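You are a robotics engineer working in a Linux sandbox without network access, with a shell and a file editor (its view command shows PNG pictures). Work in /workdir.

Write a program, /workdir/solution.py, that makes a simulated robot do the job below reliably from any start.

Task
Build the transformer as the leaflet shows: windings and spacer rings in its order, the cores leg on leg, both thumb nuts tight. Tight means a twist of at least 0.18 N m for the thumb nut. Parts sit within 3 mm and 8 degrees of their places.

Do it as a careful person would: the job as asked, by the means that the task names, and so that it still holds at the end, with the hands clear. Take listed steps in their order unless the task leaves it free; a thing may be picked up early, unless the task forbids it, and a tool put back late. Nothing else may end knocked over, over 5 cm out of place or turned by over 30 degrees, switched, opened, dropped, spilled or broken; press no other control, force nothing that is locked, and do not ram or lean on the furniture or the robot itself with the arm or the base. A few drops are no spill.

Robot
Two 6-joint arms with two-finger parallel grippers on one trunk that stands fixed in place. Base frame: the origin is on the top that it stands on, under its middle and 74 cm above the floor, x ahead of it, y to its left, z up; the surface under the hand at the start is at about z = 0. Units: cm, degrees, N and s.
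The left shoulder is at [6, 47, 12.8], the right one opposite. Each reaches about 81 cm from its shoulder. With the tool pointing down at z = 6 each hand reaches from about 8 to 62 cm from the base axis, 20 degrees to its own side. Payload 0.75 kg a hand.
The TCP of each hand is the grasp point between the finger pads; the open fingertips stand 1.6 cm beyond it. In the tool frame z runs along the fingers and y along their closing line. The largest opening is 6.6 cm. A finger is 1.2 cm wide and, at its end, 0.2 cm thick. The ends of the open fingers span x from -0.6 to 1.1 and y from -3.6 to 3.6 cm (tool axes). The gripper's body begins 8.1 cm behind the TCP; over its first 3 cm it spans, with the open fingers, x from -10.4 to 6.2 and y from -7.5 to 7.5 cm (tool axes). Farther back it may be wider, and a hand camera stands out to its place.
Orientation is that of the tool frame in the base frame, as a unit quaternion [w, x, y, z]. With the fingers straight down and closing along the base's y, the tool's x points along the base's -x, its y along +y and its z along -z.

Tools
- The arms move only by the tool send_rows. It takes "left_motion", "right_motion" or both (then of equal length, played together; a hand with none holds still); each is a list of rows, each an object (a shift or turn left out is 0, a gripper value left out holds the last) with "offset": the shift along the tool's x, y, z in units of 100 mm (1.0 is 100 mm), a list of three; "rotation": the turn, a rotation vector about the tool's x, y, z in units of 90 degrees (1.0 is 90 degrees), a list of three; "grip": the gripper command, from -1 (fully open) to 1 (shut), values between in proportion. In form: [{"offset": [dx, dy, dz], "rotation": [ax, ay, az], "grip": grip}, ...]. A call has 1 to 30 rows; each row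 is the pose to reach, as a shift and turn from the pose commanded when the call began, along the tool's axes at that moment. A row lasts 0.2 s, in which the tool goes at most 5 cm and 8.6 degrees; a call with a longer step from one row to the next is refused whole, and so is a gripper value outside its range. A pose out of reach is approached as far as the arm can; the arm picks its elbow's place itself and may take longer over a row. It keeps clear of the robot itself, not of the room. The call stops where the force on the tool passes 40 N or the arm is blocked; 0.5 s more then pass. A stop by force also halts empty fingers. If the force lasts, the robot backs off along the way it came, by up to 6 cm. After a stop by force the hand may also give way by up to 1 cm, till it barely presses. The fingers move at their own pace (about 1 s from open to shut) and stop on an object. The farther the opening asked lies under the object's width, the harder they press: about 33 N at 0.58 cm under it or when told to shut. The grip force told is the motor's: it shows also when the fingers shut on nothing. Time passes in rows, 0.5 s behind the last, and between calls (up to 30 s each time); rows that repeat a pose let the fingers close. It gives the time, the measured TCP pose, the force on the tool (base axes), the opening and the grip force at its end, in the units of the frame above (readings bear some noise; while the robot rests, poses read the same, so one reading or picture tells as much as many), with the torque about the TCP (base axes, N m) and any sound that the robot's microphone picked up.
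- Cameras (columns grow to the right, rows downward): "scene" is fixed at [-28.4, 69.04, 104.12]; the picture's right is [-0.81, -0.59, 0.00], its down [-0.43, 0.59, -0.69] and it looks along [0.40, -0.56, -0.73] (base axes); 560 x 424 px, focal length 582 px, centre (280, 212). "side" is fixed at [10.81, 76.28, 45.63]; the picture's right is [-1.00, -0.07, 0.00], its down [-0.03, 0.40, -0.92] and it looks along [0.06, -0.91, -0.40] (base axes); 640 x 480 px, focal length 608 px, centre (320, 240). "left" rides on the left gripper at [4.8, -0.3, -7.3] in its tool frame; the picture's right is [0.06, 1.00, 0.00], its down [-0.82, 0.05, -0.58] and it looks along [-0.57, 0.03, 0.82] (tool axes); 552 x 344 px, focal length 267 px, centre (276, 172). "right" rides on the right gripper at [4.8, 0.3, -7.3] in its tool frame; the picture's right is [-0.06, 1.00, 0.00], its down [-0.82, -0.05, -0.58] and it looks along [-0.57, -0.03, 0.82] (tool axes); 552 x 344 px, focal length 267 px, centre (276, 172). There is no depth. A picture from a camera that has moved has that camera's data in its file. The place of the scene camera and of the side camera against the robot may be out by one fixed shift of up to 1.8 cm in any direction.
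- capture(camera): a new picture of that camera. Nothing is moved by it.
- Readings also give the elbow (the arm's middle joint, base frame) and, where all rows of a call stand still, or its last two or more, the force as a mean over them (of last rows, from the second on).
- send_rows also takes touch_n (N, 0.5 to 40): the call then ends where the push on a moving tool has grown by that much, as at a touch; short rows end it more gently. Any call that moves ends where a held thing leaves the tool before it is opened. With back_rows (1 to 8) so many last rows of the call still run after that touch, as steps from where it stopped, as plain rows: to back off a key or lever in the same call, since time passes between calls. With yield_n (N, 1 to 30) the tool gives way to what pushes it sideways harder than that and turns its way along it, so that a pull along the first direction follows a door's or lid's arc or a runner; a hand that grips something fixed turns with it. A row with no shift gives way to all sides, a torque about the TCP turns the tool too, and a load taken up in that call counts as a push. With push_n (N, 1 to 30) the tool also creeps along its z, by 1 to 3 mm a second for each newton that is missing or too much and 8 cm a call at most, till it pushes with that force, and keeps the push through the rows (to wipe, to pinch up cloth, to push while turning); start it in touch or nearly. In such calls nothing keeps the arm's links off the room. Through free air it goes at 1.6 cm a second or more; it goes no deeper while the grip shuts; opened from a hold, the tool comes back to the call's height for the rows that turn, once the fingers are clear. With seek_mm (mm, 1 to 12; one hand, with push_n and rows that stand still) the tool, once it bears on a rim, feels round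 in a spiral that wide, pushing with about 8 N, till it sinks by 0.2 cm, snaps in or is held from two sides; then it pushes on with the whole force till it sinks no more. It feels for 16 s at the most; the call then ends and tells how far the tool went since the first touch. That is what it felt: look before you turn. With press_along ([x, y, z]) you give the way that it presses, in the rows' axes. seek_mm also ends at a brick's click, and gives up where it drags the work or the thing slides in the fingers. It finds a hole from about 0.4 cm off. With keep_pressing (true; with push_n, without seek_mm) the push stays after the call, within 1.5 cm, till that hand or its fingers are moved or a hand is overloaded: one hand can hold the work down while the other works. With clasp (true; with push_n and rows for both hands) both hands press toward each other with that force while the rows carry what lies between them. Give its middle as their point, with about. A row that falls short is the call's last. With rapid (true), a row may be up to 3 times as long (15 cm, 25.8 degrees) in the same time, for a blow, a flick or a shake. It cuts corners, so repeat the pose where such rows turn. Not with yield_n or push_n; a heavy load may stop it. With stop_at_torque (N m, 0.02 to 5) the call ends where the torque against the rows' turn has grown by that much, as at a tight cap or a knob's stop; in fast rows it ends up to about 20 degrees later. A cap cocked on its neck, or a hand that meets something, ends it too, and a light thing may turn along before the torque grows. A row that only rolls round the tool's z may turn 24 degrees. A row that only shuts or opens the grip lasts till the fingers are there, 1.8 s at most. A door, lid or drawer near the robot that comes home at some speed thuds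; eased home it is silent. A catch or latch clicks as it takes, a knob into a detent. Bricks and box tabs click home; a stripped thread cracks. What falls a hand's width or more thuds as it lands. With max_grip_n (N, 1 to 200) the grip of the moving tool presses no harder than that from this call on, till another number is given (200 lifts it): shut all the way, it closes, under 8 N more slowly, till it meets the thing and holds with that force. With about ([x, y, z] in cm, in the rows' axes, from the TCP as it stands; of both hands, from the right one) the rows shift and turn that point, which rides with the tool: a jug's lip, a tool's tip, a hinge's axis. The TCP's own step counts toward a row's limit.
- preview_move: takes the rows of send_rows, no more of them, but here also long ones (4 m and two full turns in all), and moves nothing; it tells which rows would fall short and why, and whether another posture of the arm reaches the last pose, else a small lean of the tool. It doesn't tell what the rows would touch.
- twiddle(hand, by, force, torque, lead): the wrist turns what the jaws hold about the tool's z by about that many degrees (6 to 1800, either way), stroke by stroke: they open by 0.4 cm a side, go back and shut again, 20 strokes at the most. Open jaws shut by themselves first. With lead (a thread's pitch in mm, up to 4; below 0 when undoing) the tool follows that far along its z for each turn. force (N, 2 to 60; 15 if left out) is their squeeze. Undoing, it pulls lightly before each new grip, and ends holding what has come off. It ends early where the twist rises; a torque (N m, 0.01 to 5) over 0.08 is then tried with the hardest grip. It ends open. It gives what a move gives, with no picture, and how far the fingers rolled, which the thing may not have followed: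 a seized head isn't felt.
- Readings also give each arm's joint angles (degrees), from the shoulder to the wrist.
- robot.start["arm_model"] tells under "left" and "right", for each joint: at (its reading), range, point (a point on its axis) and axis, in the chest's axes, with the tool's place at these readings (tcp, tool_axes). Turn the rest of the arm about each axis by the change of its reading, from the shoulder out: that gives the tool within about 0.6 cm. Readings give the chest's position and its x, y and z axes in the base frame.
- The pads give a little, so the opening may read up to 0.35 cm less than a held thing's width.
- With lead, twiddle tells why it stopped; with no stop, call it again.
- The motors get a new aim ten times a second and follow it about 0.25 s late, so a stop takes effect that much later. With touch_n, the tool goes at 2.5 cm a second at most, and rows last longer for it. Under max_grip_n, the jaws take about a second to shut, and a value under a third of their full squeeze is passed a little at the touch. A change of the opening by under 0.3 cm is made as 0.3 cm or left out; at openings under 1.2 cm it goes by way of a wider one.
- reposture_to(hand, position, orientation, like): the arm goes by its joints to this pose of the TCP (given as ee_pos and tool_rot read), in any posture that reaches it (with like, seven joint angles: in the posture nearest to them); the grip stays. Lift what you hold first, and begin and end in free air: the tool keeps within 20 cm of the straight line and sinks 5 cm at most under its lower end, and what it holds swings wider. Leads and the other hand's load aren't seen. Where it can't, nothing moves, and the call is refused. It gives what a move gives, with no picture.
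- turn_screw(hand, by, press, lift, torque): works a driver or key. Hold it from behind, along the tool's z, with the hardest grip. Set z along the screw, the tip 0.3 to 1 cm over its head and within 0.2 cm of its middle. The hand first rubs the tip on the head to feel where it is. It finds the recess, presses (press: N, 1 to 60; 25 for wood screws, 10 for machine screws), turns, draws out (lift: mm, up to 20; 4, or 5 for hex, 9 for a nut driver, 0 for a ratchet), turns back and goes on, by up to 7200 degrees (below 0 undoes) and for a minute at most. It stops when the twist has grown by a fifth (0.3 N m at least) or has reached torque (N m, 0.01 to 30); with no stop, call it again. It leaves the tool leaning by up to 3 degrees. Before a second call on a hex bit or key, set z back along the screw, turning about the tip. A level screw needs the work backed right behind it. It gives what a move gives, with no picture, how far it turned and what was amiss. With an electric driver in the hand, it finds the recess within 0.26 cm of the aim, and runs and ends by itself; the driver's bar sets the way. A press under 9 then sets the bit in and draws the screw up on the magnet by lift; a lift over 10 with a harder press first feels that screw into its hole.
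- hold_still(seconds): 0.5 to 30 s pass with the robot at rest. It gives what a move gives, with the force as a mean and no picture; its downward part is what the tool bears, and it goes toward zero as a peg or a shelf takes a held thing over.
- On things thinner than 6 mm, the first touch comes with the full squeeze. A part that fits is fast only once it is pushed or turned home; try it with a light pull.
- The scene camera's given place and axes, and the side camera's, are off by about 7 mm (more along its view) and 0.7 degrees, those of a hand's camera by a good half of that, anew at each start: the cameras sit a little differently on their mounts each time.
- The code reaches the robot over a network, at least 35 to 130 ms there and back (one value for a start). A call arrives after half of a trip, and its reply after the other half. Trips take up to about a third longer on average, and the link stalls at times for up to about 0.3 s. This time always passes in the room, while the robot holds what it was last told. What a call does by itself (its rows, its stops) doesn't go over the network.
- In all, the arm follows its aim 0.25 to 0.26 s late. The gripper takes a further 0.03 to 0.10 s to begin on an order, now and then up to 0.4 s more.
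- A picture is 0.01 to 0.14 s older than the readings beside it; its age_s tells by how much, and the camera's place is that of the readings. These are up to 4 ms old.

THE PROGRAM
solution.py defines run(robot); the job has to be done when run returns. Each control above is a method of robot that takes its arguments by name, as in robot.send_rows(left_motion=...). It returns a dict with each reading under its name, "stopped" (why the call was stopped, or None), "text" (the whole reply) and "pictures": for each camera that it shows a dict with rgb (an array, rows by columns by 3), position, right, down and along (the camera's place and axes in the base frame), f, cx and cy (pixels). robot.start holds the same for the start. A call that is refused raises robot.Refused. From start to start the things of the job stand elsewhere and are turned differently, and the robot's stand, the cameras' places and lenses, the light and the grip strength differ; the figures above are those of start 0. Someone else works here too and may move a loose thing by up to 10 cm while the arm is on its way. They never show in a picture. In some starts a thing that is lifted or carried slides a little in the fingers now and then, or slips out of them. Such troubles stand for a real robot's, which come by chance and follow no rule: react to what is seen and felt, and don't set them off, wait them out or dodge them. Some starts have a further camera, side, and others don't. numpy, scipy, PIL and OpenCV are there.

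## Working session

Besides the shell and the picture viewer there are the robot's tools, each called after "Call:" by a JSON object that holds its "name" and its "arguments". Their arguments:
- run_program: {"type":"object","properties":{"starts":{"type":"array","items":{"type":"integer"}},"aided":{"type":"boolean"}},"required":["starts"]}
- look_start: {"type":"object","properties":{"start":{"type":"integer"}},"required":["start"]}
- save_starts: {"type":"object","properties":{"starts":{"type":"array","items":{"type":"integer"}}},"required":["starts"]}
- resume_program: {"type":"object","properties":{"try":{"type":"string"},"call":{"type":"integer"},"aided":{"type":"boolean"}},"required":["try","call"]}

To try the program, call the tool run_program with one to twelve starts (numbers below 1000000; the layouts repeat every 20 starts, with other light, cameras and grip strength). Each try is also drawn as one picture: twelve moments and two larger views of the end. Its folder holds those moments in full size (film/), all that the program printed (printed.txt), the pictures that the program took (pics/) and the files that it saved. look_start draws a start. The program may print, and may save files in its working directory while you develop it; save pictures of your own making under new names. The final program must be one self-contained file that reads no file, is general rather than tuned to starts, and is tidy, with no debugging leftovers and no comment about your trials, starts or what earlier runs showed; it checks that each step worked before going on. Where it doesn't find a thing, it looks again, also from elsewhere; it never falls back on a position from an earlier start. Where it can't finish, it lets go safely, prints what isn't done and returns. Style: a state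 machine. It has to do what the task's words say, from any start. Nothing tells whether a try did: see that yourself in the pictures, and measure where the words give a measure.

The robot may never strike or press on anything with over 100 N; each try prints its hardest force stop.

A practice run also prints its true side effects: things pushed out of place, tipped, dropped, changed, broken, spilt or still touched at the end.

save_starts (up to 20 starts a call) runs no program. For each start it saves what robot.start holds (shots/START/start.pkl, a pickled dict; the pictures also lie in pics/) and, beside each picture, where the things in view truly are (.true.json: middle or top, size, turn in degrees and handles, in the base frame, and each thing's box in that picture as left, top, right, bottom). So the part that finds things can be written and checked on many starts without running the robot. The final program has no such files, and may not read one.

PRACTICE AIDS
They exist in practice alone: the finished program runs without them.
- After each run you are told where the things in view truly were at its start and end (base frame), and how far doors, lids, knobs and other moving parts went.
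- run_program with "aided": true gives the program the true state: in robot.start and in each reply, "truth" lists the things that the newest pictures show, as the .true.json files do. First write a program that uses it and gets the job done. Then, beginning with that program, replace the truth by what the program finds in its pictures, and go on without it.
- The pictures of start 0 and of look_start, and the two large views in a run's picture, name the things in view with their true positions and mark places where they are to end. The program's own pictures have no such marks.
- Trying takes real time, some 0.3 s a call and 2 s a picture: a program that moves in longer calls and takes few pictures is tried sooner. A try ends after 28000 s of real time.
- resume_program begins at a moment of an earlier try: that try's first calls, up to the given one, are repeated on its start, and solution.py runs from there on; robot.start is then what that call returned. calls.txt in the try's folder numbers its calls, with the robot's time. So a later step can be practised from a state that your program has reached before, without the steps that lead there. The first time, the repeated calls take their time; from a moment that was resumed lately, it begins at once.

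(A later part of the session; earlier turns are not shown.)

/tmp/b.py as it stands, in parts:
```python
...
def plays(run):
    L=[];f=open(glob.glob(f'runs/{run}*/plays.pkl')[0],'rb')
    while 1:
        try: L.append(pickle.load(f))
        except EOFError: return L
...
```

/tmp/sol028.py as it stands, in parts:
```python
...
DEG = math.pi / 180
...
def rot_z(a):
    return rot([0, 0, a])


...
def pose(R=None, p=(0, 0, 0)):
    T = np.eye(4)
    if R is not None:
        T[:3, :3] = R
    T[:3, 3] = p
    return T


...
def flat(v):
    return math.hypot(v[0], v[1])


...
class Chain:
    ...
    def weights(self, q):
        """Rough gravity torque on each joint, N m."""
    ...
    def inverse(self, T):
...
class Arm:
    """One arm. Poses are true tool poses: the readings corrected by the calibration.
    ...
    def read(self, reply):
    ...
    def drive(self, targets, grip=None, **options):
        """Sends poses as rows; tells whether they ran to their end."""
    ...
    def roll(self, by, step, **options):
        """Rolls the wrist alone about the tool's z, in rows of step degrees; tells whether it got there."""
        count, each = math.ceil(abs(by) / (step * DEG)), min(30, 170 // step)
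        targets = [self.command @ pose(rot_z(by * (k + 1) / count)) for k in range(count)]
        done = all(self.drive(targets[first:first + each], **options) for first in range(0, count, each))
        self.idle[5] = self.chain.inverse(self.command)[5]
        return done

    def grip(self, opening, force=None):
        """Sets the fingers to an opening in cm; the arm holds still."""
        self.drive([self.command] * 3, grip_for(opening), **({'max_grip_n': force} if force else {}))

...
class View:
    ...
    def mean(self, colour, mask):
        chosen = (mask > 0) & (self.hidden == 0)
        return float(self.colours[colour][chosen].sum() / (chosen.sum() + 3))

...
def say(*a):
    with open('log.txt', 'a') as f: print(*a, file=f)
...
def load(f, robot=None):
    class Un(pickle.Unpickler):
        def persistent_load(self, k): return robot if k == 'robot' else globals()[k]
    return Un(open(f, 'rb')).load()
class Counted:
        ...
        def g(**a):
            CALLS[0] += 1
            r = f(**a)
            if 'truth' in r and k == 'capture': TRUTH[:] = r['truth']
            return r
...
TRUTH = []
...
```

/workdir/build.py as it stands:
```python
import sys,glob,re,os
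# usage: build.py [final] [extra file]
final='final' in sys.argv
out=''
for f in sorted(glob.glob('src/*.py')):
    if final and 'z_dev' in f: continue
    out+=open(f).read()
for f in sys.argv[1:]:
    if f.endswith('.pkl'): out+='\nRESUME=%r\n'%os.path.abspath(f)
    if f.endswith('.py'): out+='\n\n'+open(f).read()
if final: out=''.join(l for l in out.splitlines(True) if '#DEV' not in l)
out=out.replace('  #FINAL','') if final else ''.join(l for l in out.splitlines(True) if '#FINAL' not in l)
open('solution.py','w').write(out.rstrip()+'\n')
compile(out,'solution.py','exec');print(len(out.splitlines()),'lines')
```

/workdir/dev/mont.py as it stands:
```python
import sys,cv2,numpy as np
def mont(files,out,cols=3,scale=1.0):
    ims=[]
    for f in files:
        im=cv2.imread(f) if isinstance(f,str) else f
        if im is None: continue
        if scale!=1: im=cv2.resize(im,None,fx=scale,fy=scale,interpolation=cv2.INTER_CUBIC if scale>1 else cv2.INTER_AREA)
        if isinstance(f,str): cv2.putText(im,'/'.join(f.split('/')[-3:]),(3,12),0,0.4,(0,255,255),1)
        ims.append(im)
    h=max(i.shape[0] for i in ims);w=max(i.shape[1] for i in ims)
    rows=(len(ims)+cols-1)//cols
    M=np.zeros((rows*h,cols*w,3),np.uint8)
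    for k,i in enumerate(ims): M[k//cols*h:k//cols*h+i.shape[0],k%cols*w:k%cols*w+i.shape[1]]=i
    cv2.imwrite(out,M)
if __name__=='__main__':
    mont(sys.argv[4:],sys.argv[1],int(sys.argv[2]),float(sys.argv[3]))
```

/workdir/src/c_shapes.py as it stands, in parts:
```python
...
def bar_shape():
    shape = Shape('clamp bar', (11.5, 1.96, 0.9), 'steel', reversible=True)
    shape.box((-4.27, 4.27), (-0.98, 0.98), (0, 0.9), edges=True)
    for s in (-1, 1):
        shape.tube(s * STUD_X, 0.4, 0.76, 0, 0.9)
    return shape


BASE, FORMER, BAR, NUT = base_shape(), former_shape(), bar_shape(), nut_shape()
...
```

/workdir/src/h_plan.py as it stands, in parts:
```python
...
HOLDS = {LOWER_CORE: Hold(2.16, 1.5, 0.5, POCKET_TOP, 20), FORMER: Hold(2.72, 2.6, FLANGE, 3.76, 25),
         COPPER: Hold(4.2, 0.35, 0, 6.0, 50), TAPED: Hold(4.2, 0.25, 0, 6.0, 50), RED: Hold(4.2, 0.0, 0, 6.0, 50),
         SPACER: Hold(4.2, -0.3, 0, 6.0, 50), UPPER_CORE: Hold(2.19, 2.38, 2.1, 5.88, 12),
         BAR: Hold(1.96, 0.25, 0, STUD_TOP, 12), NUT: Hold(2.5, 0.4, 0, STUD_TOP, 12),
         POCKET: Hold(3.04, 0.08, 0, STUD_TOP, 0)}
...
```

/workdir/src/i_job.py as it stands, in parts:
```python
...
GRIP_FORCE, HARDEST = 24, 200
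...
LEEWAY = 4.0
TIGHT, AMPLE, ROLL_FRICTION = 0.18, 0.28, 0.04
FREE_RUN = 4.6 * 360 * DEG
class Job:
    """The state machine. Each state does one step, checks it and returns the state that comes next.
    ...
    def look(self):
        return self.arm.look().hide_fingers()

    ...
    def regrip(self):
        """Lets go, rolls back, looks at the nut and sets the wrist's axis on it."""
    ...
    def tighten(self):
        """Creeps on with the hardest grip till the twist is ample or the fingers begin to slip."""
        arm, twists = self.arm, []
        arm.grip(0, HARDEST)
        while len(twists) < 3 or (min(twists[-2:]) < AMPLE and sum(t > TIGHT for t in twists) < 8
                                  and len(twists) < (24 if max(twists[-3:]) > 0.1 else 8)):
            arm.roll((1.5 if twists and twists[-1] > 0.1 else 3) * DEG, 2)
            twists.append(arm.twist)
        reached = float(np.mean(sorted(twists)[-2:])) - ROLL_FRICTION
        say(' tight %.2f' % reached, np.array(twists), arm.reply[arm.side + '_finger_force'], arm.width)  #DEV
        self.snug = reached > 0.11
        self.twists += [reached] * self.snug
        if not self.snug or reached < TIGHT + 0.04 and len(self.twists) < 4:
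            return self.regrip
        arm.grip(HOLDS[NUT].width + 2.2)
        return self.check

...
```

Call:
{"name": "run_program", "arguments": {"starts": [62,66,80,84,85,91]}}

```text
start 62: the program ran to its end; ended at 1092 s after 646 calls; force stops 0; side effects: none; picture: runs/030_start62/film.png
truly, at the start (base frame, cm): transformer base middle [23.3, -2.5, 4.4], turned -84.0 degrees; ferrite core middle [37.3, 6.6, 1.6], turned 121.0 degrees; ferrite core middle [14.8, 12.7, 1.6], turned -81.0 degrees; coil former middle [30.0, 29.6, 2.2], turned 74.0 degrees; copper winding middle [1.9, 9.9, 0.7], turned 45.0 degrees; spacer ring middle [23.1, -21.4, 1.6], turned -62.0 degrees; taped winding middle [25.5, 16.4, 0.6], turned 176.0 degrees; spacer ring middle [26.5, -27.7, 1.6], turned -62.0 degrees; red winding middle [29.4, -18.0, 1.8], turned -62.0 degrees; clamp bar middle [12.6, -2.1, 0.5], turned -70.0 degrees; thumb nut middle [14.1, -37.4, 0.7], turned 90.0 degrees; thumb nut middle [34.4, -4.6, 0.7], turned 0.0 degrees; transformer leaflet middle [52.2, 10.6, 13.3], turned -93.0 degrees; yellow fuse middle [29.9, 39.0, 2.6], turned -90.0 degrees; orange fuse middle [25.9, 39.0, 2.6], turned -90.0 degrees; control card middle [34.3, 39.0, 3.2], turned -90.0 degrees
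truly, at the end (base frame, cm): transformer base middle [23.1, -2.5, 4.4], turned -85.0 degrees; ferrite core middle [23.2, -2.6, 2.4], turned 95.0 degrees; ferrite core middle [23.2, -2.7, 5.5], turned -86.0 degrees; coil former middle [23.2, -2.6, 3.9], turned 28.0 degrees; copper winding middle [23.3, -2.6, 2.6], turned -91.0 degrees; spacer ring middle [23.1, -2.6, 4.9], turned -3.0 degrees; taped winding middle [23.1, -2.6, 4.2], turned 148.0 degrees; spacer ring middle [23.2, -2.6, 3.4], turned 19.0 degrees; red winding middle [23.2, -2.6, 5.5], turned -171.0 degrees; clamp bar middle [23.2, -2.5, 7.5], turned -85.0 degrees; thumb nut middle [22.7, 2.4, 8.6], turned 127.0 degrees; thumb nut middle [23.5, -7.5, 8.6], turned 20.0 degrees; yellow fuse middle [29.9, 39.0, 2.6], turned -90.0 degrees; control card middle [34.3, 39.0, 3.2], turned -90.0 degrees; orange fuse middle [25.9, 39.0, 2.6], turned -90.0 degrees; orange fuse middle [25.9, 45.4, 2.6], turned -90.0 degrees
The transformer is built.

start 66: the program ran to its end; ended at 931 s after 556 calls; force stops 0; side effects: none; picture: runs/030_start66/film.png
truly, at the start (base frame, cm): transformer base middle [28.0, 5.9, 4.4], turned -160.0 degrees; ferrite core middle [44.8, 33.9, 1.6], turned 162.0 degrees; ferrite core middle [23.8, 18.4, 1.6], turned -61.0 degrees; coil former middle [16.4, 26.5, 2.2], turned -147.0 degrees; copper winding middle [34.0, 26.5, 0.7], turned -102.0 degrees; spacer ring middle [28.5, -12.8, 1.6], turned -98.0 degrees; taped winding middle [35.3, 19.1, 0.6], turned -21.0 degrees; spacer ring middle [27.6, -20.0, 1.6], turned -98.0 degrees; red winding middle [35.7, -13.8, 1.8], turned -98.0 degrees; clamp bar middle [8.5, 12.6, 0.5], turned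 -67.0 degrees; thumb nut middle [49.6, -20.2, 0.7], turned 53.0 degrees; thumb nut middle [12.8, -4.2, 0.7], turned 150.0 degrees; orange fuse middle [25.9, 44.0, 2.6], turned -90.0 degrees; yellow fuse middle [29.9, 44.0, 2.6], turned -90.0 degrees; control card middle [34.3, 44.0, 3.2], turned -90.0 degrees; short terminal block middle [21.5, 44.0, 2.4], turned -90.0 degrees
truly, at the end (base frame, cm): transformer base middle [27.8, 5.9, 4.4], turned -160.0 degrees; ferrite core middle [27.8, 5.9, 2.4], turned -160.0 degrees; ferrite core middle [27.8, 5.9, 5.5], turned 20.0 degrees; coil former middle [27.8, 5.8, 3.9], turned -60.0 degrees; copper winding middle [27.8, 5.9, 2.6], turned -45.0 degrees; spacer ring middle [27.8, 5.8, 4.9], turned -73.0 degrees; taped winding middle [27.8, 5.9, 4.2], turned 63.0 degrees; spacer ring middle [27.8, 5.8, 3.4], turned -69.0 degrees; red winding middle [27.8, 5.8, 5.5], turned -71.0 degrees; clamp bar middle [27.8, 5.8, 7.5], turned 20.0 degrees; thumb nut middle [23.1, 4.2, 8.6], turned -109.0 degrees; thumb nut middle [32.5, 7.6, 8.6], turned 164.0 degrees; yellow fuse middle [29.9, 44.0, 2.6], turned -90.0 degrees; control card middle [34.3, 44.0, 3.2], turned -90.0 degrees; orange fuse middle [25.9, 44.0, 2.6], turned -90.0 degrees; orange fuse middle [29.9, 50.4, 2.6], turned -90.0 degrees
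The transformer is built.

start 80: the program ran to its end; ended at 968 s after 573 calls; force stops 0; side effects: none; picture: runs/030_start80/film.png
truly, at the start (base frame, cm): 
truly, at the end (base frame, cm): transformer base middle [30.1, 2.5, 4.4], turned -75.0 degrees; ferrite core middle [30.1, 2.4, 2.4], turned 105.0 degrees; ferrite core middle [30.1, 2.3, 5.5], turned -75.0 degrees; coil former middle [30.1, 2.4, 3.9], turned -99.0 degrees; copper winding middle [30.2, 2.3, 2.6], turned 22.0 degrees; spacer ring middle [30.1, 2.3, 4.9], turned 39.0 degrees; taped winding middle [30.1, 2.3, 4.2], turned 65.0 degrees; spacer ring middle [30.2, 2.4, 3.4], turned 15.0 degrees; red winding middle [30.0, 2.3, 5.5], turned -161.0 degrees; clamp bar middle [30.0, 2.4, 7.5], turned 105.0 degrees; thumb nut middle [31.3, -2.4, 8.6], turned -96.0 degrees; thumb nut middle [28.8, 7.3, 8.6], turned 161.0 degrees; ribbed parts rest middle [36.3, -13.5, 0.7], turned -90.0 degrees; transformer leaflet middle [55.7, -4.7, 13.3], turned -88.0 degrees
The transformer is built.

start 84: the program ran to its end; ended at 990 s after 571 calls; force stops 0; side effects: none; picture: runs/030_start84/film.png
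truly, at the start (base frame, cm): 
truly, at the end (base frame, cm): transformer base middle [15.8, 3.1, 4.4], turned 16.0 degrees; ferrite core middle [15.9, 3.0, 2.4], turned 16.0 degrees; ferrite core middle [15.9, 3.0, 5.5], turned -164.0 degrees; coil former middle [15.9, 3.0, 3.9], turned -87.0 degrees; copper winding middle [15.9, 3.0, 2.6], turned 93.0 degrees; spacer ring middle [15.9, 3.0, 4.9], turned -73.0 degrees; taped winding middle [15.9, 3.0, 4.2], turned 91.0 degrees; spacer ring middle [15.9, 3.0, 3.4], turned -73.0 degrees; red winding middle [15.8, 3.0, 5.5], turned 107.0 degrees; clamp bar middle [15.8, 3.0, 7.5], turned -164.0 degrees; thumb nut middle [20.6, 4.5, 8.6], turned -121.0 degrees; thumb nut middle [11.0, 1.7, 8.6], turned 25.0 degrees; yellow fuse middle [29.9, 44.0, 2.6], turned -90.0 degrees; control card middle [34.3, 44.0, 3.2], turned -90.0 degrees; orange fuse middle [25.9, 44.0, 2.6], turned -90.0 degrees; orange fuse middle [29.9, 50.4, 2.6], turned -90.0 degrees
The transformer is built.

start 85: the program ran to its end; ended at 1027 s after 614 calls; force stops 0; side effects: none; picture: runs/030_start85/film.png
truly, at the start (base frame, cm): 
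truly, at the end (base frame, cm): transformer base middle [35.7, -10.3, 4.4], turned -120.0 degrees; ferrite core middle [35.7, -10.3, 2.4], turned -120.0 degrees; ferrite core middle [35.7, -10.3, 5.5], turned -118.0 degrees; coil former middle [35.7, -10.3, 3.9], turned -8.0 degrees; copper winding middle [35.8, -10.3, 2.6], turned 17.0 degrees; spacer ring middle [35.7, -10.3, 4.9], turned -29.0 degrees; taped winding middle [35.8, -10.3, 4.2], turned 172.0 degrees; spacer ring middle [35.8, -10.3, 3.4], turned -28.0 degrees; red winding middle [35.8, -10.3, 5.5], turned -27.0 degrees; clamp bar middle [35.7, -10.3, 7.5], turned -120.0 degrees; thumb nut middle [33.2, -14.6, 8.6], turned -68.0 degrees; thumb nut middle [38.2, -5.9, 8.6], turned 82.0 degrees; orange fuse middle [34.9, 35.4, 2.6], turned -90.0 degrees; orange fuse middle [30.9, 35.4, 2.6], turned -90.0 degrees; driver card middle [39.3, 35.4, 3.2], turned -90.0 degrees; long terminal block middle [26.5, 35.4, 2.4], turned -90.0 degrees
The transformer is built.

start 91: the program ran to its end; ended at 1106 s after 630 calls; force stops 0; side effects: none; picture: runs/030_start91/film.png
truly, at the start (base frame, cm): 
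truly, at the end (base frame, cm): transformer base middle [6.5, 23.0, 4.4], turned -92.0 degrees; ferrite core middle [6.5, 23.0, 2.4], turned -92.0 degrees; ferrite core middle [6.5, 23.0, 5.5], turned -92.0 degrees; coil former middle [6.5, 23.1, 3.9], turned -175.0 degrees; copper winding middle [6.5, 23.2, 2.6], turned -25.0 degrees; spacer ring middle [6.5, 23.1, 3.4], turned 170.0 degrees; taped winding middle [6.5, 23.1, 4.2], turned 26.0 degrees; spacer ring middle [6.5, 23.1, 4.9], turned 13.0 degrees; red winding middle [6.5, 23.0, 5.5], turned -107.0 degrees; clamp bar middle [6.5, 23.1, 7.5], turned -92.0 degrees; thumb nut middle [6.3, 18.0, 8.6], turned -4.0 degrees; thumb nut middle [6.6, 28.0, 8.6], turned 95.0 degrees; yellow fuse middle [34.9, 44.0, 2.6], turned -90.0 degrees; orange fuse middle [30.9, 44.0, 2.6], turned -90.0 degrees; control card middle [39.3, 44.0, 3.2], turned -90.0 degrees; short terminal block middle [26.5, 44.0, 2.4], turned -90.0 degrees
The transformer is built.
```

```bash
cd /workdir; for r in runs/030*; do r=${r#runs/}; echo == $r; dev/lg $r 'TROUBLE|draw_back| tight |  ! |  \? ' | cut -c1-150; dev/lg $r | awk '/feel_stud/{f=1} /start_nut|recover/{f=0} f&&/ both| felt|dipped|feel_stud/{printf "%s |", $0} /started/{print}' | sed 's/\[[0-9]*\] feel_stud/\n/g; s/  */ /g'; done
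```

```text
== 030_start62
TROUBLE the copper winding is not where it was
   ! right  stopped in row 5 (right hand): the held thing left the tool; the commanded pose is now the measured one []
TROUBLE the right arm was stopped on its way
[343] draw_back
   ! right astray stopped in row 20 (right hand): the torque grew by the amount asked; the commanded pose is now the measured one []
 tight 0.25 [0.2  0.2  0.22 0.25 0.28 0.3 ] 25.4 2.44
   ! left astray stopped in row 21 (left hand): the torque grew by the amount asked; the commanded pose is now the measured one []
 tight 0.26 [0.23 0.26 0.27 0.3  0.3 ] 24.4 2.44

 | dipped 7.2 | both [-0.03 0.52 0.08] 1.0 | felt [-0.02 -0.03 0.07] | both [-0.18 -0.05 0.55] 0.5 | dipped 5.0 -0.21 | both [-0.05 -0. -0.18] 1.3 | started [ 0.06 -0.01 1.87]

 | dipped 3.9 | both [-0.09 0.64 -0.05] 0.8 | felt [ 0.01 -0.02 -0.04] | both [-0.14 0.05 0.78] 1.6 | dipped 4.5 -0.16 | both [-0.03 -0.06 -0.18] 1.1 | started [ 0.1 -0.02 2.1 ]
== 030_start66
   ! right astray stopped in row 20 (right hand): the torque grew by the amount asked; the commanded pose is now the measured one []
 tight 0.25 [0.17 0.03 0.08 0.15 0.16 0.16 0.23 0.19 0.24 0.26 0.26 0.28 0.26 0.31] 26.4 2.43
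   ! left astray stopped in row 21 (left hand): the torque grew by the amount asked; the commanded pose is now the measured one []
 tight 0.27 [0.14 0.13 0.16 0.21 0.22 0.27 0.31 0.31] 25.9 2.43

 | dipped 4.2 | both [-0.07 0.55 -0.12] 0.9 | felt [ 0.03 0.06 -0.12] | both [-0.05 -0.33 0.65] 1.5 | dipped 5.0 -0.16 | both [ 0.01 0.06 -0.18] 0.2 | started [-0.06 -0.02 2.07]

 | dipped 4.9 | both [ 0.03 0.59 -0.07] 0.9 | felt [ 0.02 -0.03 -0.07] | both [ 0.06 -0.03 0.6 ] 1.5 | dipped 6.9 -0.16 | both [ 0.02 -0. -0.18] 0.6 | started [0.02 0.01 2.13]
== 030_start80
[283] draw_back
   ! right astray stopped in row 25 (right hand): the torque grew by the amount asked; the commanded pose is now the measured one []
 tight 0.23 [-0.03  0.09  0.24  0.19  0.22  0.23  0.24  0.25  0.27  0.26] 27.1 2.44
   ! left astray stopped in row 21 (left hand): the torque grew by the amount asked; the commanded pose is now the measured one []
 tight 0.25 [-0.    0.07  0.22  0.17  0.17  0.22  0.29  0.29] 27.4 2.44

 | dipped 9.9 | both [-0.03 0.56 0.02] 0.1 | felt [-0.01 -0.01 0.02] | both [-0.1 0.05 0.51] 0.9 | dipped 4.9 -0.24 | both [ 0.02 0.06 -0.25] 0.2 | started [-0.08 -0. 2.08]

 | dipped 6.6 | both [-0. 0.57 -0.05] 1.1 | felt [ 0.01 -0.02 -0.05] | both [-0.26 -0.01 0.57] 1.3 | dipped 5.4 -0.17 | both [ 0.03 0.02 -0.16] 1.2 | started [ 0.08 -0.02 2.09]
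== 030_start84
   ! left  stopped in row 5 (left hand): the held thing left the tool; the commanded pose is now the measured one []
TROUBLE the left arm was stopped on its way
   ! right astray stopped in row 8 (right hand): the torque grew by the amount asked; the commanded pose is now the measured one []
 tight 0.28 [0.23 0.26 0.25 0.24 0.29 0.35] 32.9 2.42
   ! right astray stopped in row 20 (right hand): the torque grew by the amount asked; the commanded pose is now the measured one []
 tight 0.22 [0.18 0.21 0.19 0.22 0.21 0.23 0.24 0.28] 33.1 2.42

 | dipped 4.2 | both [-0.03 0.51 -0.07] 1.1 | felt [ 0.01 0.03 -0.07] | both [ 0.09 -0.11 0.53] 1.1 | dipped 5.1 -0.15 | both [-0.07 0.14 -0.21] 0.9 | started [0.03 0. 1.98]

 | dipped 3.8 | both [-0.12 0.54 -0.13] 1.6 | felt [ 0.02 0.07 -0.13] | both [ 0.09 -0.01 0.64] 1.7 | dipped 8.4 -0.20 | both [-0.03 -0.02 -0.21] 0.1 | started [-0. 0.01 2.1 ]
== 030_start85
   ! right astray stopped in row 22 (right hand): the torque grew by the amount asked; the commanded pose is now the measured one []
 tight 0.29 [0.18 0.25 0.21 0.29 0.28 0.32 0.34] 32.6 2.42
   ! right astray stopped in row 21 (right hand): the torque grew by the amount asked; the commanded pose is now the measured one []
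 tight 0.28 [0.15 0.18 0.13 0.07 0.15 0.18 0.17 0.23 0.15 0.2  0.24 0.28 0.22 0.3  0.34] 32.6 2.42

 | dipped 5.4 | both [ 0.13 0.65 -0. ] 0.6 | felt [ 0. 0. -0.] | both [-0.44 0.27 0.93] 1.2 | dipped 3.4 -0.25 | both [ 0.12 0.09 -0.25] 0.5 | started [ 0.18 -0. 1.94]

 | dipped 6.0 | both [ 0. 0.51 -0.11] 0.6 | felt [ 0.05 0.04 -0.12] | both [-0.06 0.23 0.31] 1.4 | dipped 3.5 -0.20 | both [ 0.03 0.09 -0.23] 0.2 | started [-0.15 0. 2.09]
== 030_start91
TROUBLE the fingers missed the clamp bar
   ! left astray stopped in row 23 (left hand): the torque grew by the amount asked; the commanded pose is now the measured one []
 tight 0.24 [0.16 0.02 0.16 0.2  0.24 0.24 0.26 0.28 0.28] 32.8 2.4
   ! left astray stopped in row 22 (left hand): the torque grew by the amount asked; the commanded pose is now the measured one []
 tight 0.27 [0.13 0.19 0.17 0.22 0.21 0.25 0.22 0.27 0.3  0.32] 33.7 2.4

 | dipped 9.7 | both [ 0. 0.58 -0.02] 0.9 | felt [ 0. -0.01 -0.02] | both [-0.08 0.01 0.63] 1.8 | dipped 5.5 -0.21 | both [-0.03 -0.01 -0.22] 0.4 | started [-0.05 -0.01 1.95]

 | dipped 8.4 | both [-0. 0.55 -0.03] 0.1 | felt [ 0. -0.01 -0.03] | both [-0.1 -0.04 0.62] 2.5 | dipped 11.4 -0.17 | both [ 0. 0.02 -0.12] 0.2 | started [0.14 0. 1.85]
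```

```bash
cd /workdir && export OMP_NUM_THREADS=1 && cat > /tmp/m.py <<'E'
exec(open('/workdir/dev/lib.py').read())
S=pickle.load(open('/workdir/shots/1/start.pkl','rb'))
class Rb: start=S
A={k:Arm(Rb,k) for k in('left','right')}
rows={j:[] for j in range(6)};F=sorted(glob.glob('runs/030*/plays.pkl')+glob.glob('runs/027*/plays.pkl'))
for n,f in enumerate(F):
    h=open(f,'rb')
    while 1:
        try: c,side,start,path,cmd,head,learn,q,leads,w,force=pickle.load(h)
        except EOFError: break
        if not learn: continue
        W=A[side].chain.weights(q);P=np.vstack([start,path])
        for j in range(6):
            k=len(P)-1
            while k>0 and (P[k,j]-P[k-1,j])*head[j]>=0: k-=1
            if head[j] and abs(P[-1,j]-P[k,j])>1.5*DEG: rows[j].append((2*n+(side=='left'),head[j],W[j],(cmd[j]-q[j])/DEG))
for j in range(6):
    R=np.array(rows[j]);g,h,w,y=R.T;G=(g[:,None]==np.arange(2*len(F)))*1.
    X=np.c_[h,h*np.abs(w),w,G];wt=np.ones(len(y))
    for _ in range(5):
        b=np.linalg.lstsq(X*wt[:,None],y*wt,rcond=None)[0];r=y-X@b;s=1.48*np.median(np.abs(r));wt=1/np.sqrt(1+(r/2/s)**2)
    se=s*np.sqrt(np.diag(np.linalg.pinv(X.T@X)))
    print(j,len(y),'half %.3f  per load %.3f +- %.3f  mid per load %.3f'%(b[0],b[1],se[1],b[2]),'load pct',np.percentile(np.abs(w),[5,50,95]),'res %.2f'%s)
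E
python3 /tmp/m.py; grep -n -i -B1 -A3 twiddle runs/025_start25/log.txt | head -40; grep -h -i "twist\|torque" runs/02[2-6]*/log.txt | cut -c1-220 | sort | uniq -c | sort -rn | head -20
```

```text
0 874 half 0.068  per load -0.000 +- nan  mid per load 0.000 load pct [0. 0. 0.] res 0.21
1 1394 half 0.504  per load 0.080 +- 0.003  mid per load -0.162 load pct [3.03 7.11 9.53] res 0.25
2 1820 half 0.502  per load -0.017 +- 0.029  mid per load -0.065 load pct [3.29 3.96 4.25] res 0.32
3 592 half 0.206  per load -0.282 +- 0.155  mid per load -0.312 load pct [0.01 0.12 0.33] res 0.31
4 1866 half 0.190  per load 0.062 +- 0.075  mid per load -0.330 load pct [0.   0.02 0.26] res 0.27
5 2510 half 0.202  per load 0.000 +- 0.000  mid per load 0.000 load pct [0. 0. 0.] res 0.30
      1 stopped: the twist at the wrist rose to the torque asked for
      1 right_ft_torque: [0.12, -0.04, -0.03]
      1 right_ft_torque: [0.1, -0.02, 0.0]
      1 right_ft_torque: [0.09, -0.04, 0.02]
      1 right_ft_torque: [0.07, 0.03, 0.01]
      1 right_ft_torque: [0.07, 0.0, 0.0]
      1 right_ft_torque: [0.07, -0.03, 0.01]
      1 right_ft_torque: [0.05, 0.01, 0.0]
      1 right_ft_torque: [0.04, -0.01, 0.01]
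      1 right_ft_torque: [0.03, -0.06, -0.02]
      1 right_ft_torque: [0.02, -0.01, -0.01]
      1 right_ft_torque: [0.0, -0.01, -0.03]
      1 right_ft_torque: [-0.11, 0.03, 0.0]
      1 right_ft_torque: [-0.08, 0.06, 0.0]
      1 right_ft_torque: [-0.06, 0.02, 0.04]
      1 right_ft_torque: [-0.05, 0.06, 0.0]
      1 right_ft_torque: [-0.02, 0.02, -0.01]
      1 left_ft_torque: [0.03, 0.07, -0.02]
      1 left_ft_torque: [0.03, -0.03, 0.0]
      1 left_ft_torque: [0.03, -0.03, -0.02]/tmp/m.py:22: RuntimeWarning: invalid value encountered in sqrt
  se=s*np.sqrt(np.diag(np.linalg.pinv(X.T@X)))
```

```bash
cd /workdir && cat > dev/exp_tight.py <<'E'
def _truth(job):
    job.arm.look()
    at = job.thing.place[:3, 3]
    n = min([t for t in TRUTH if t['name'] == 'thumb nut'], key=lambda t: flat(np.array(t['centre']) - at), default=None)
    b = [t for t in TRUTH if t['name'] == 'transformer base']
    return (n and (n['yaw'], n['centre'])), (b and b[0]['yaw'])
def _lead(arm):
    return -arm.chain.sign * (arm.chain.inverse(arm.command)[5] - arm.q[5]) / DEG
def tighten(self):
    arm = self.arm
    for top, n in ((0.28, 16), (0.5, 12), (0.6, 12)):
        arm.grip(0, HARDEST)
        say('X pass', _truth(self), arm.reply[arm.side + '_finger_force'], [t for t in TRUTH if t['name'] == 'thumb nut'][:1])
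        for k in range(n):
            arm.roll(1.5 * DEG, 2)
            say('X  q %.2f lead %.2f tw %.2f w %.2f' % (-arm.chain.sign * arm.q[5] / DEG, _lead(arm), arm.twist, arm.width), _truth(self) if k % 2 else '')
            if arm.twist > top: break
        for k in range(8):
            arm.drive([arm.command @ pose(rot_z(-0.3 * DEG))] * 3)
            say('X  back q %.2f lead %.2f tw %.2f' % (-arm.chain.sign * arm.q[5] / DEG, _lead(arm), arm.twist), arm.reply[arm.side + '_joint angles'][-1] if arm.side + '_joint angles' in arm.reply else '')
        self.regrip()
    for limit in (0.15, 0.2, 0.25, 0.3, 0.36):
        arm.grip(0, HARDEST)
        q = arm.q[5]
        done = arm.drive([arm.command @ pose(rot_z(0.5 * DEG * k)) for k in range(1, 25)], stop_at_torque=limit)
        say('X probe', limit, done, arm.reply['stopped'], '%.1f tw %.2f' % (abs(arm.q[5] - q) / DEG, arm.twist), _truth(self))
        self.regrip()
    arm.read(arm.robot.twiddle(hand=arm.side, by=40, force=25, torque=0.25, lead=1))
    say('X twiddle', arm.reply['text'], _truth(self))
    arm.command, arm.idle = arm.reading.copy(), arm.q.copy()
    return self.finish
Job.tighten = tighten
E
python3 build.py dev/exp_tight.py
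```

```text
2523 lines
```

Call:
{"name": "run_program", "arguments": {"starts": [80,85], "aided": true}}

```text
start 80: the program ran to its end; ended at 892 s after 560 calls; force stops 0; side effects: none; picture: runs/031_start80/film.png
truly, at the start (base frame, cm): 
truly, at the end (base frame, cm): transformer base middle [30.1, 2.2, 4.4], turned -77.0 degrees; ferrite core middle [30.1, 2.1, 2.4], turned 103.0 degrees; ferrite core middle [30.2, 2.1, 5.5], turned -77.0 degrees; coil former middle [30.2, 2.1, 3.9], turned -102.0 degrees; copper winding middle [30.2, 2.2, 2.6], turned 24.0 degrees; spacer ring middle [30.2, 2.1, 4.9], turned 45.0 degrees; taped winding middle [30.2, 2.1, 4.2], turned 60.0 degrees; spacer ring middle [30.2, 2.1, 3.4], turned 14.0 degrees; red winding middle [30.1, 2.1, 5.5], turned -165.0 degrees; clamp bar middle [30.1, 2.2, 7.5], turned 103.0 degrees; thumb nut middle [19.3, -14.4, 0.7], turned -83.0 degrees; thumb nut middle [31.2, -2.7, 8.6], turned -90.0 degrees; ribbed parts rest middle [36.3, -13.5, 0.7], turned -90.0 degrees; transformer leaflet middle [55.7, -4.7, 13.3], turned -88.0 degrees
Not in place: thumb nut, thumb nut

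start 85: the program ran to its end; ended at 905 s after 560 calls; force stops 0; side effects: none; picture: runs/031_start85/film.png
truly, at the start (base frame, cm): 
truly, at the end (base frame, cm): transformer base middle [35.3, -10.2, 4.4], turned -119.0 degrees; ferrite core middle [35.4, -10.2, 2.4], turned -119.0 degrees; ferrite core middle [35.4, -10.2, 5.5], turned -119.0 degrees; coil former middle [35.4, -10.3, 3.9], turned -10.0 degrees; copper winding middle [35.4, -10.3, 2.6], turned 7.0 degrees; spacer ring middle [35.4, -10.3, 4.9], turned -28.0 degrees; taped winding middle [35.4, -10.3, 4.2], turned 164.0 degrees; spacer ring middle [35.4, -10.3, 3.4], turned -30.0 degrees; red winding middle [35.4, -10.3, 5.5], turned -25.0 degrees; clamp bar middle [35.4, -10.2, 7.5], turned -119.0 degrees; thumb nut middle [32.9, -14.6, 8.6], turned -61.0 degrees; thumb nut middle [14.6, -36.3, 0.7], turned 176.0 degrees; orange fuse middle [34.9, 35.4, 2.6], turned -90.0 degrees; orange fuse middle [30.9, 35.4, 2.6], turned -90.0 degrees; driver card middle [39.3, 35.4, 3.2], turned -90.0 degrees; long terminal block middle [26.5, 35.4, 2.4], turned -90.0 degrees
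Not in place: thumb nut, thumb nut
```

```bash
cd /workdir && python3 build.py; for s in 80 85; do echo == $s; sed -n '/X pass/,$p' runs/031_start$s/log.txt | grep -v -E '^   s |^left_|^right_|^chest|^clock| nut [01]|^   ! ' | cut -c1-330 | sed 's/, \[[-0-9., ]*\])//' | awk '/^X  /{printf "%s;", substr($0,3); next} {print "\n" $0}'; done
```

```text
2489 lines
== 80

X pass ((-75.0, -75.0) 27.2 [{'name': 'thumb nut', 'centre': [19.3, -14.4, 0.7], 'size': [2.6, 2.6, 1.3], 'yaw': -83.0, 'tilt': 0, 'foot_top_z': [0.0, 1.3]}]
 q -144.26 lead 1.70 tw 0.16 w 2.44 ; q -142.69 lead 1.63 tw 0.25 w 2.44 ((-77.0, -75.0); q -141.27 lead 1.70 tw 0.22 w 2.44 ; q -140.20 lead 2.13 tw 0.22 w 2.44 ((-80.0, -75.0); q -138.65 lead 2.09 tw 0.26 w 2.44 ; q -137.24 lead 2.18 tw 0.27 w 2.44 ((-82.0, -75.0); q -135.87 lead 2.31 tw 0.30 w 2.44 ; back q -135.48 lead 1.62 tw 0.14 -135.6; back q -135.48 lead 1.32 tw 0.17 -135.5; back q -135.49 lead 1.03 tw 0.07 -135.5; back q -135.49 lead 0.73 tw 0.05 -135.5; back q -135.49 lead 0.43 tw 0.03 -135.6; back q -136.05 lead 0.68 tw 0.07 -136.1; back q -136.05 lead 0.38 tw 0.06 -136.2; back q -136.40 lead 0.43 tw -0.01 -136.5;
X pass ((-84.0, -75.0) 26.9 [{'name': 'thumb nut', 'centre': [19.3, -14.4, 0.7], 'size': [2.6, 2.6, 1.3], 'yaw': -83.0, 'tilt': 0, 'foot_top_z': [0.0, 1.3]}]
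 q -161.18 lead 1.72 tw 0.28 w 2.46 ; q -159.83 lead 1.86 tw 0.26 w 2.49 ((-84.0, -75.0); q -158.34 lead 1.87 tw 0.24 w 2.49 ; q -156.73 lead 1.77 tw 0.21 w 2.49 ((-84.0, -75.0); q -154.93 lead 1.47 tw 0.18 w 2.49 ; q -153.64 lead 1.67 tw 0.16 w 2.49 ((-84.0, -75.0); q -151.85 lead 1.39 tw 0.13 w 2.49 ; q -150.45 lead 1.49 tw 0.08 w 2.49 ((-84.0, -75.0); q -148.98 lead 1.52 tw 0.15 w 2.49 ; q -147.15 lead 1.19 tw 0.13 w 2.49 ((-84.0, -75.0); q -145.49 lead 1.02 tw -0.00 w 2.46 ; q -144.30 lead 1.34 tw -0.00 w 2.44 ((-84.0, -75.0); back q -144.07 lead 0.81 tw -0.01 -144.1; back q -143.97 lead 0.41 tw -0.04 -144.0; back q -143.97 lead 0.11 tw -0.06 -144.0; back q -144.03 lead -0.13 tw -0.24 -144.1; back q -144.26 lead -0.21 tw -0.16 -144.3; back q -144.53 lead -0.24 tw -0.19 -144.5; back q -144.80 lead -0.27 tw -0.24 -144.9; back q -145.21 lead -0.16 tw -0.19 -145.1;
X pass ((-83.0, -75.0) 27.0 [{'name': 'thumb nut', 'centre': [19.3, -14.4, 0.7], 'size': [2.6, 2.6, 1.3], 'yaw': -83.0, 'tilt': 0, 'foot_top_z': [0.0, 1.3]}]
 q -160.79 lead 1.92 tw 0.23 w 2.49 ; q -159.46 lead 2.09 tw 0.23 w 2.49 ((-83.0, -75.0); q -157.86 lead 1.99 tw 0.21 w 2.49 ; q -156.20 lead 1.84 tw 0.18 w 2.49 ((-84.0, -75.0); q -154.59 lead 1.72 tw 0.20 w 2.49 ; q -153.09 lead 1.72 tw 0.13 w 2.49 ((-84.0, -75.0); q -151.48 lead 1.62 tw 0.14 w 2.49 ; q -149.90 lead 1.54 tw 0.10 w 2.49 ((-84.0, -75.0); q -148.34 lead 1.47 tw 0.07 w 2.49 ; q -146.51 lead 1.15 tw 0.03 w 2.46 ((-84.0, -75.0); q -145.11 lead 1.24 tw 0.04 w 2.46 ; q -143.34 lead 0.98 tw 0.04 w 2.44 ((-84.0, -75.0); back q -143.20 lead 0.54 tw -0.05 -143.3; back q -143.20 lead 0.24 tw -0.08 -143.3; back q -143.20 lead -0.06 tw -0.07 -143.3; back q -143.45 lead -0.12 tw -0.17 -143.5; back q -143.63 lead -0.23 tw -0.22 -143.6; back q -143.64 lead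 -0.53 tw -0.14 -143.8; back q -144.30 lead -0.17 tw -0.22 -144.4; back q -144.55 lead -0.21 tw -0.18 -144.6;
X probe 0.15 False stopped in row 5 (right hand): the torque grew by the amount asked; the commanded pose is now the measured one 0.9 tw 0.06 ((-83.0, -75.0)

X probe 0.2 False stopped in row 5 (right hand): the torque grew by the amount asked; the commanded pose is now the measured one 0.6 tw -0.03 ((-83.0, -75.0)

X probe 0.25 True None 11.0 tw 0.15 ((-84.0, -75.0)

X probe 0.3 True None 10.8 tw 0.15 ((-84.0, -76.0)

X probe 0.36 True None 11.4 tw 0.11 ((-86.0, -76.0)

X twiddle clock: 880.3

fingers rolled: 0.0

strokes: 2

stopped: the twist at the wrist rose to the torque asked for ((-90.0, -77.0)

[555] finish
== 85

X pass ((-51.0, -118.0) 33.4 [{'name': 'thumb nut', 'centre': [33.1, -14.5, 8.6], 'size': [2.6, 2.6, 1.3], 'yaw': -51.0, 'tilt': 0, 'foot_top_z': [8.0, 9.3]}]
 q -161.33 lead 1.45 tw 0.15 w 2.44 ; q -160.08 lead 1.70 tw 0.08 w 2.44 ((-51.0, -118.0); q -157.91 lead 1.03 tw 0.06 w 2.42 ; q -157.19 lead 1.81 tw 0.13 w 2.42 ((-51.0, -118.0); q -155.60 lead 1.72 tw 0.19 w 2.42 ; q -154.00 lead 1.62 tw 0.18 w 2.42 ((-52.0, -118.0); q -152.88 lead 2.00 tw 0.25 w 2.42 ; q -151.63 lead 2.25 tw 0.23 w 2.42 ((-54.0, -118.0); q -149.89 lead 2.01 tw 0.23 w 2.42 ; q -148.66 lead 2.28 tw 0.27 w 2.42 ((-56.0, -118.0); q -147.38 lead 2.50 tw 0.32 w 2.42 ; back q -147.04 lead 1.86 tw 0.23 -147.1; back q -146.91 lead 1.43 tw 0.14 -147.0; back q -146.80 lead 1.02 tw 0.08 -147.0; back q -146.80 lead 0.72 tw 0.01 -147.0; back q -146.86 lead 0.48 tw 0.03 -147.0; back q -147.05 lead 0.37 tw -0.09 -147.1; back q -147.16 lead 0.18 tw -0.08 -147.1; back q -147.20 lead -0.08 tw -0.14 -147.2;
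X pass ((-57.0, -118.0) 32.9 [{'name': 'thumb nut', 'centre': [33.1, -14.5, 8.6], 'size': [2.6, 2.6, 1.3], 'yaw': -57.0, 'tilt': 0, 'foot_top_z': [8.0, 9.3]}]
 q -163.30 lead 1.91 tw 0.20 w 2.49 ; q -161.68 lead 1.79 tw 0.28 w 2.49 ((-57.0, -118.0); q -160.46 lead 2.07 tw 0.23 w 2.49 ; q -158.34 lead 1.45 tw 0.18 w 2.49 ((-57.0, -118.0); q -157.01 lead 1.62 tw 0.14 w 2.46 ; q -155.34 lead 1.45 tw 0.08 w 2.44 ((-57.0, -118.0); q -153.63 lead 1.24 tw 0.08 w 2.42 ; q -152.56 lead 1.67 tw 0.11 w 2.42 ((-57.0, -118.0); q -151.16 lead 1.77 tw 0.15 w 2.42 ; q -149.94 lead 2.05 tw 0.16 w 2.42 ((-57.0, -118.0); q -148.22 lead 1.83 tw 0.19 w 2.42 ; q -147.07 lead 2.18 tw 0.24 w 2.42 ((-58.0, -118.0); back q -146.71 lead 1.52 tw 0.19 -146.7; back q -146.60 lead 1.10 tw 0.10 -146.7; back q -146.60 lead 0.80 tw 0.03 -146.7; back q -146.60 lead 0.50 tw 0.00 -146.7; back q -146.71 lead 0.32 tw -0.05 -146.7; back q -146.82 lead 0.13 tw -0.19 -146.8; back q -146.94 lead -0.05 tw -0.12 -147.0; back q -147.07 lead -0.22 tw -0.17 -147.1;
X pass ((-57.0, -118.0) 32.5 [{'name': 'thumb nut', 'centre': [33.1, -14.5, 8.6], 'size': [2.6, 2.6, 1.3], 'yaw': -57.0, 'tilt': 0, 'foot_top_z': [8.0, 9.3]}]
 q -163.53 lead 2.08 tw 0.24 w 2.49 ; q -162.13 lead 2.17 tw 0.21 w 2.49 ((-58.0, -118.0); q -160.67 lead 2.22 tw 0.21 w 2.49 ; q -159.01 lead 2.06 tw 0.18 w 2.49 ((-58.0, -118.0); q -157.50 lead 2.05 tw 0.16 w 2.49 ; q -155.84 lead 1.88 tw 0.15 w 2.46 ((-58.0, -118.0); q -153.90 lead 1.45 tw 0.06 w 2.44 ; q -152.44 lead 1.49 tw 0.06 w 2.42 ((-58.0, -118.0); q -151.21 lead 1.76 tw 0.12 w 2.42 ; q -150.04 lead 2.08 tw 0.15 w 2.42 ((-58.0, -118.0); q -148.23 lead 1.78 tw 0.20 w 2.42 ; q -147.19 lead 2.24 tw 0.26 w 2.42 ((-58.0, -118.0); back q -146.72 lead 1.46 tw 0.11 -146.7; back q -146.72 lead 1.16 tw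 0.15 -146.7; back q -146.72 lead 0.86 tw 0.04 -146.7; back q -146.72 lead 0.56 tw 0.03 -146.7; back q -146.72 lead 0.26 tw -0.09 -146.8; back q -146.95 lead 0.19 tw -0.18 -147.0; back q -147.06 lead 0.01 tw -0.13 -147.1; back q -147.19 lead -0.16 tw -0.10 -147.2;
X probe 0.15 False stopped in row 6 (right hand): the torque grew by the amount asked; the commanded pose is now the measured one 0.2 tw 0.03 ((-58.0, -118.0)

X probe 0.2 False stopped in row 5 (right hand): the torque grew by the amount asked; the commanded pose is now the measured one 0.1 tw 0.05 ((-58.0, -118.0)

X probe 0.25 True None 11.5 tw 0.01 ((-59.0, -118.0)

X probe 0.3 True None 10.5 tw 0.07 ((-59.0, -118.0)

X probe 0.36 True None 10.7 tw 0.13 ((-60.0, -118.0)

X twiddle clock: 894.9

fingers rolled: 40.0

strokes: 2 ((-61.0, -119.0)

[556] finish
```

```bash
cd /workdir && python3 - <<'E'
f='src/i_job.py';s=open(f).read()
a=s.index('        """Creeps on with the hardest grip');b=s.index("        arm.grip(HOLDS[NUT].width + 2.2)\n        return self.check")
s=s[:a]+'''        """Creeps on with the hardest grip till the twist is ample, or has been enough and falls as the fingers slip."""
        arm, twists, reached = self.arm, [0.0, 0.0], 0.0
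        arm.grip(0, HARDEST)
        while len(twists) < (26 if reached > 0.06 else 12):
            arm.roll((1.5 if twists[-1] > 0.06 else 3) * DEG, 2)
            twists.append(arm.twist - ROLL_FRICTION)
            lately = float(np.mean(twists[-3:]))
            reached = max(reached, lately)
            if lately > AMPLE or reached > SURELY_TIGHT and lately < reached - 0.015:
                break
        say(' tight %.2f' % reached, np.array(twists[2:]) + ROLL_FRICTION, arm.reply[arm.side + '_finger_force'], arm.width)  #DEV
        self.snug = reached > 0.11
        self.twists += [reached] * self.snug
        if not self.snug or reached < SURELY_TIGHT and len(self.twists) < 4:
            return self.regrip
'''+s[b:]
s=s.replace("TIGHT, AMPLE, ROLL_FRICTION = 0.18, 0.28, 0.04","TIGHT, SURELY_TIGHT, AMPLE, ROLL_FRICTION = 0.18, 0.225, 0.28, 0.04")
open(f,'w').write(s)
E
dev/lg 030_start91 | grep -B8 -A16 'missed the clamp' | cut -c1-170; echo; dev/lg 030_start62 | grep -B14 -A12 'draw_back' | cut -c1-170; echo;  dev/lg 030_start80 | grep -B22 -A12 'draw_back' | grep -v -E 'drift| base' | cut -c1-170
```

```text
   dip more 0.08632637963609091 5.8
 put [17.96 -0.12  0.17] 1 0.14 5.6
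[315] choose
PLAN clamp bar left cost 0.1 pitch 0 tilt 0 True 4.2 [17.96 -0.12  0.45] [ 6.86 23.07  7.08] 0
[315] approach
 close 0.77 0.97 [ 0.06  0.11 -0.12  0.04 -0.3   0.21]
[319] pick
 pick [ 0.02 -0.06 -0.06] width 0.0 force 15.7 -1.8
TROUBLE the fingers missed the clamp bar
[323] recover
[325] search
 level? 0.56 0.82 10
 heap [21.12 -7.38  0.56] 0.82
[333] inspect
 lies 0.91 [21.11 -7.3   0.45] tilt 1 low 0.07 False
[339] choose
PLAN clamp bar left cost 0.1 pitch 0 tilt 0 True 4.2 [21.11 -7.3   0.45] [ 6.86 23.07  7.08] 0
[339] approach
 close 0.88 0.99 [-0.01 -0.11 -0.23 -0.01  0.23 -0.14]
[343] pick
 pick [-0.04  0.18 -0.16] width 1.92 force 19.7 0.3
 held 0.96 88 [ 0.07  0.   -0.02  0.12  0.19  0.18]
[349] carry
 held 0.93 88 [-0.01  0.01  0.05 -0.24  0.63  0.13]
 base 1.00 82 [-0.05  0.04  0.   -0.28  0.2  -0.13]

[331] aim
 held 0.90 82 [ 0.01 -0.    0.02 -0.08  0.34 -0.08]
 base 1.00 78 [ 0.01 -0.01  0.01 -0.01  0.17  0.12]
 drift [ 0.01 -0.    0.02]
 both [-0.11  0.01  0.47] 0.3
 settled [ 0.04  0.02  0.   -0.38 -0.41 -0.03] hover 0.55
[340] enter
   dip more 0.47123464903257606 3.5
 dipped 12.2 0.15
 held 0.90 80 [-0.14 -0.    0.04 -0.06  0.44  0.03]
 base 1.00 76 [-0.01  0.02  0.    0.07  0.17 -0.11]
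 drift [-0.01  0.01 -0.01]
 both [ 0.06 -0.03  0.2 ] 0.6
 felt [-0.02  0.2   0.2 ]
[343] draw_back
[344] aim
 held 0.90 79 [-0.05 -0.    0.03  0.15 -0.25 -0.03]
 base 1.00 79 [ 0.03 -0.    0.    0.17  0.23  0.01]
 drift [ 0.04 -0.02  0.  ]
 both [-0.02 -0.01  0.57] 1.1
 settled [-0.01 -0.    0.    0.36  0.29  0.33] hover 0.57
[346] enter
   dip more 0.1462900974330168 2.4
   dip more 0.2676170139755829 1.2
 dipped -0.2 -0.89
 held 0.91 79 [ 0.01 -0.   -0.02 -0.08  0.48 -0.03]
 base 0.98 74 [-0.03 -0.   -0.02  0.04  0.12  0.06]

PLAN clamp bar left cost 0.0 pitch 0 tilt 0 True 4.2 [13.32 13.42  0.45] [30.17  2.26  7.08] 0
[267] approach
 close 0.72 0.93 [ 0.15 -0.01  0.3  -0.02 -0.51 -0.11]
[270] pick
 pick [-0.08 -0.07 -0.03] width 1.91 force 23.3 1.7
 held 0.93 79 [ 0.04  0.   -0.13  0.09  0.87  0.1 ]
[275] carry
 held 0.89 82 [-0.03  0.01 -0.04  0.11 -0.97 -0.09]
[278] aim
 held 0.89 82 [ 0.03  0.   -0.01  0.17  0.31  0.  ]
 both [-0.09  0.03  0.67] 0.5
 settled [ 0.01  0.02 -0.   -0.5   0.06 -0.09] hover 0.67
[281] enter
 dipped 5.8 0.16
 held 0.88 81 [0.   0.   0.01 0.06 0.23 0.  ]
 both [-0.07  0.01  0.19] 0.4
 felt [-0.05  0.18  0.19]
[283] draw_back
[284] aim
 held 0.88 82 [-0.01  0.   -0.02  0.1  -0.07  0.  ]
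 both [0.09 0.03 0.25] 0.5
 settled [-0.   -0.04 -0.   -0.01 -0.06  0.1 ] hover 0.63
[292] enter
   dip more 0.17607597887492688 1.0
 dipped 0.5 -0.62
 held 0.92 81 [ 0.01 -0.   -0.01 -0.2   0.09 -0.01]
```

```bash
cd /workdir && sed -i 's/(-0.98, 0.98), (0, 0.9), edges=True/(-0.99, 0.99), (0, 0.9), edges=True/' src/c_shapes.py && python3 build.py && rm -rf runs/031*/n runs/031*/s runs/030*/s/[0-9][0-9].pkl runs/029*/s/[0-9][0-9].pkl runs/027*/s/[0-9][0-9].pkl; du -sh runs
```

```text
2491 lines
3.3G	runs
```

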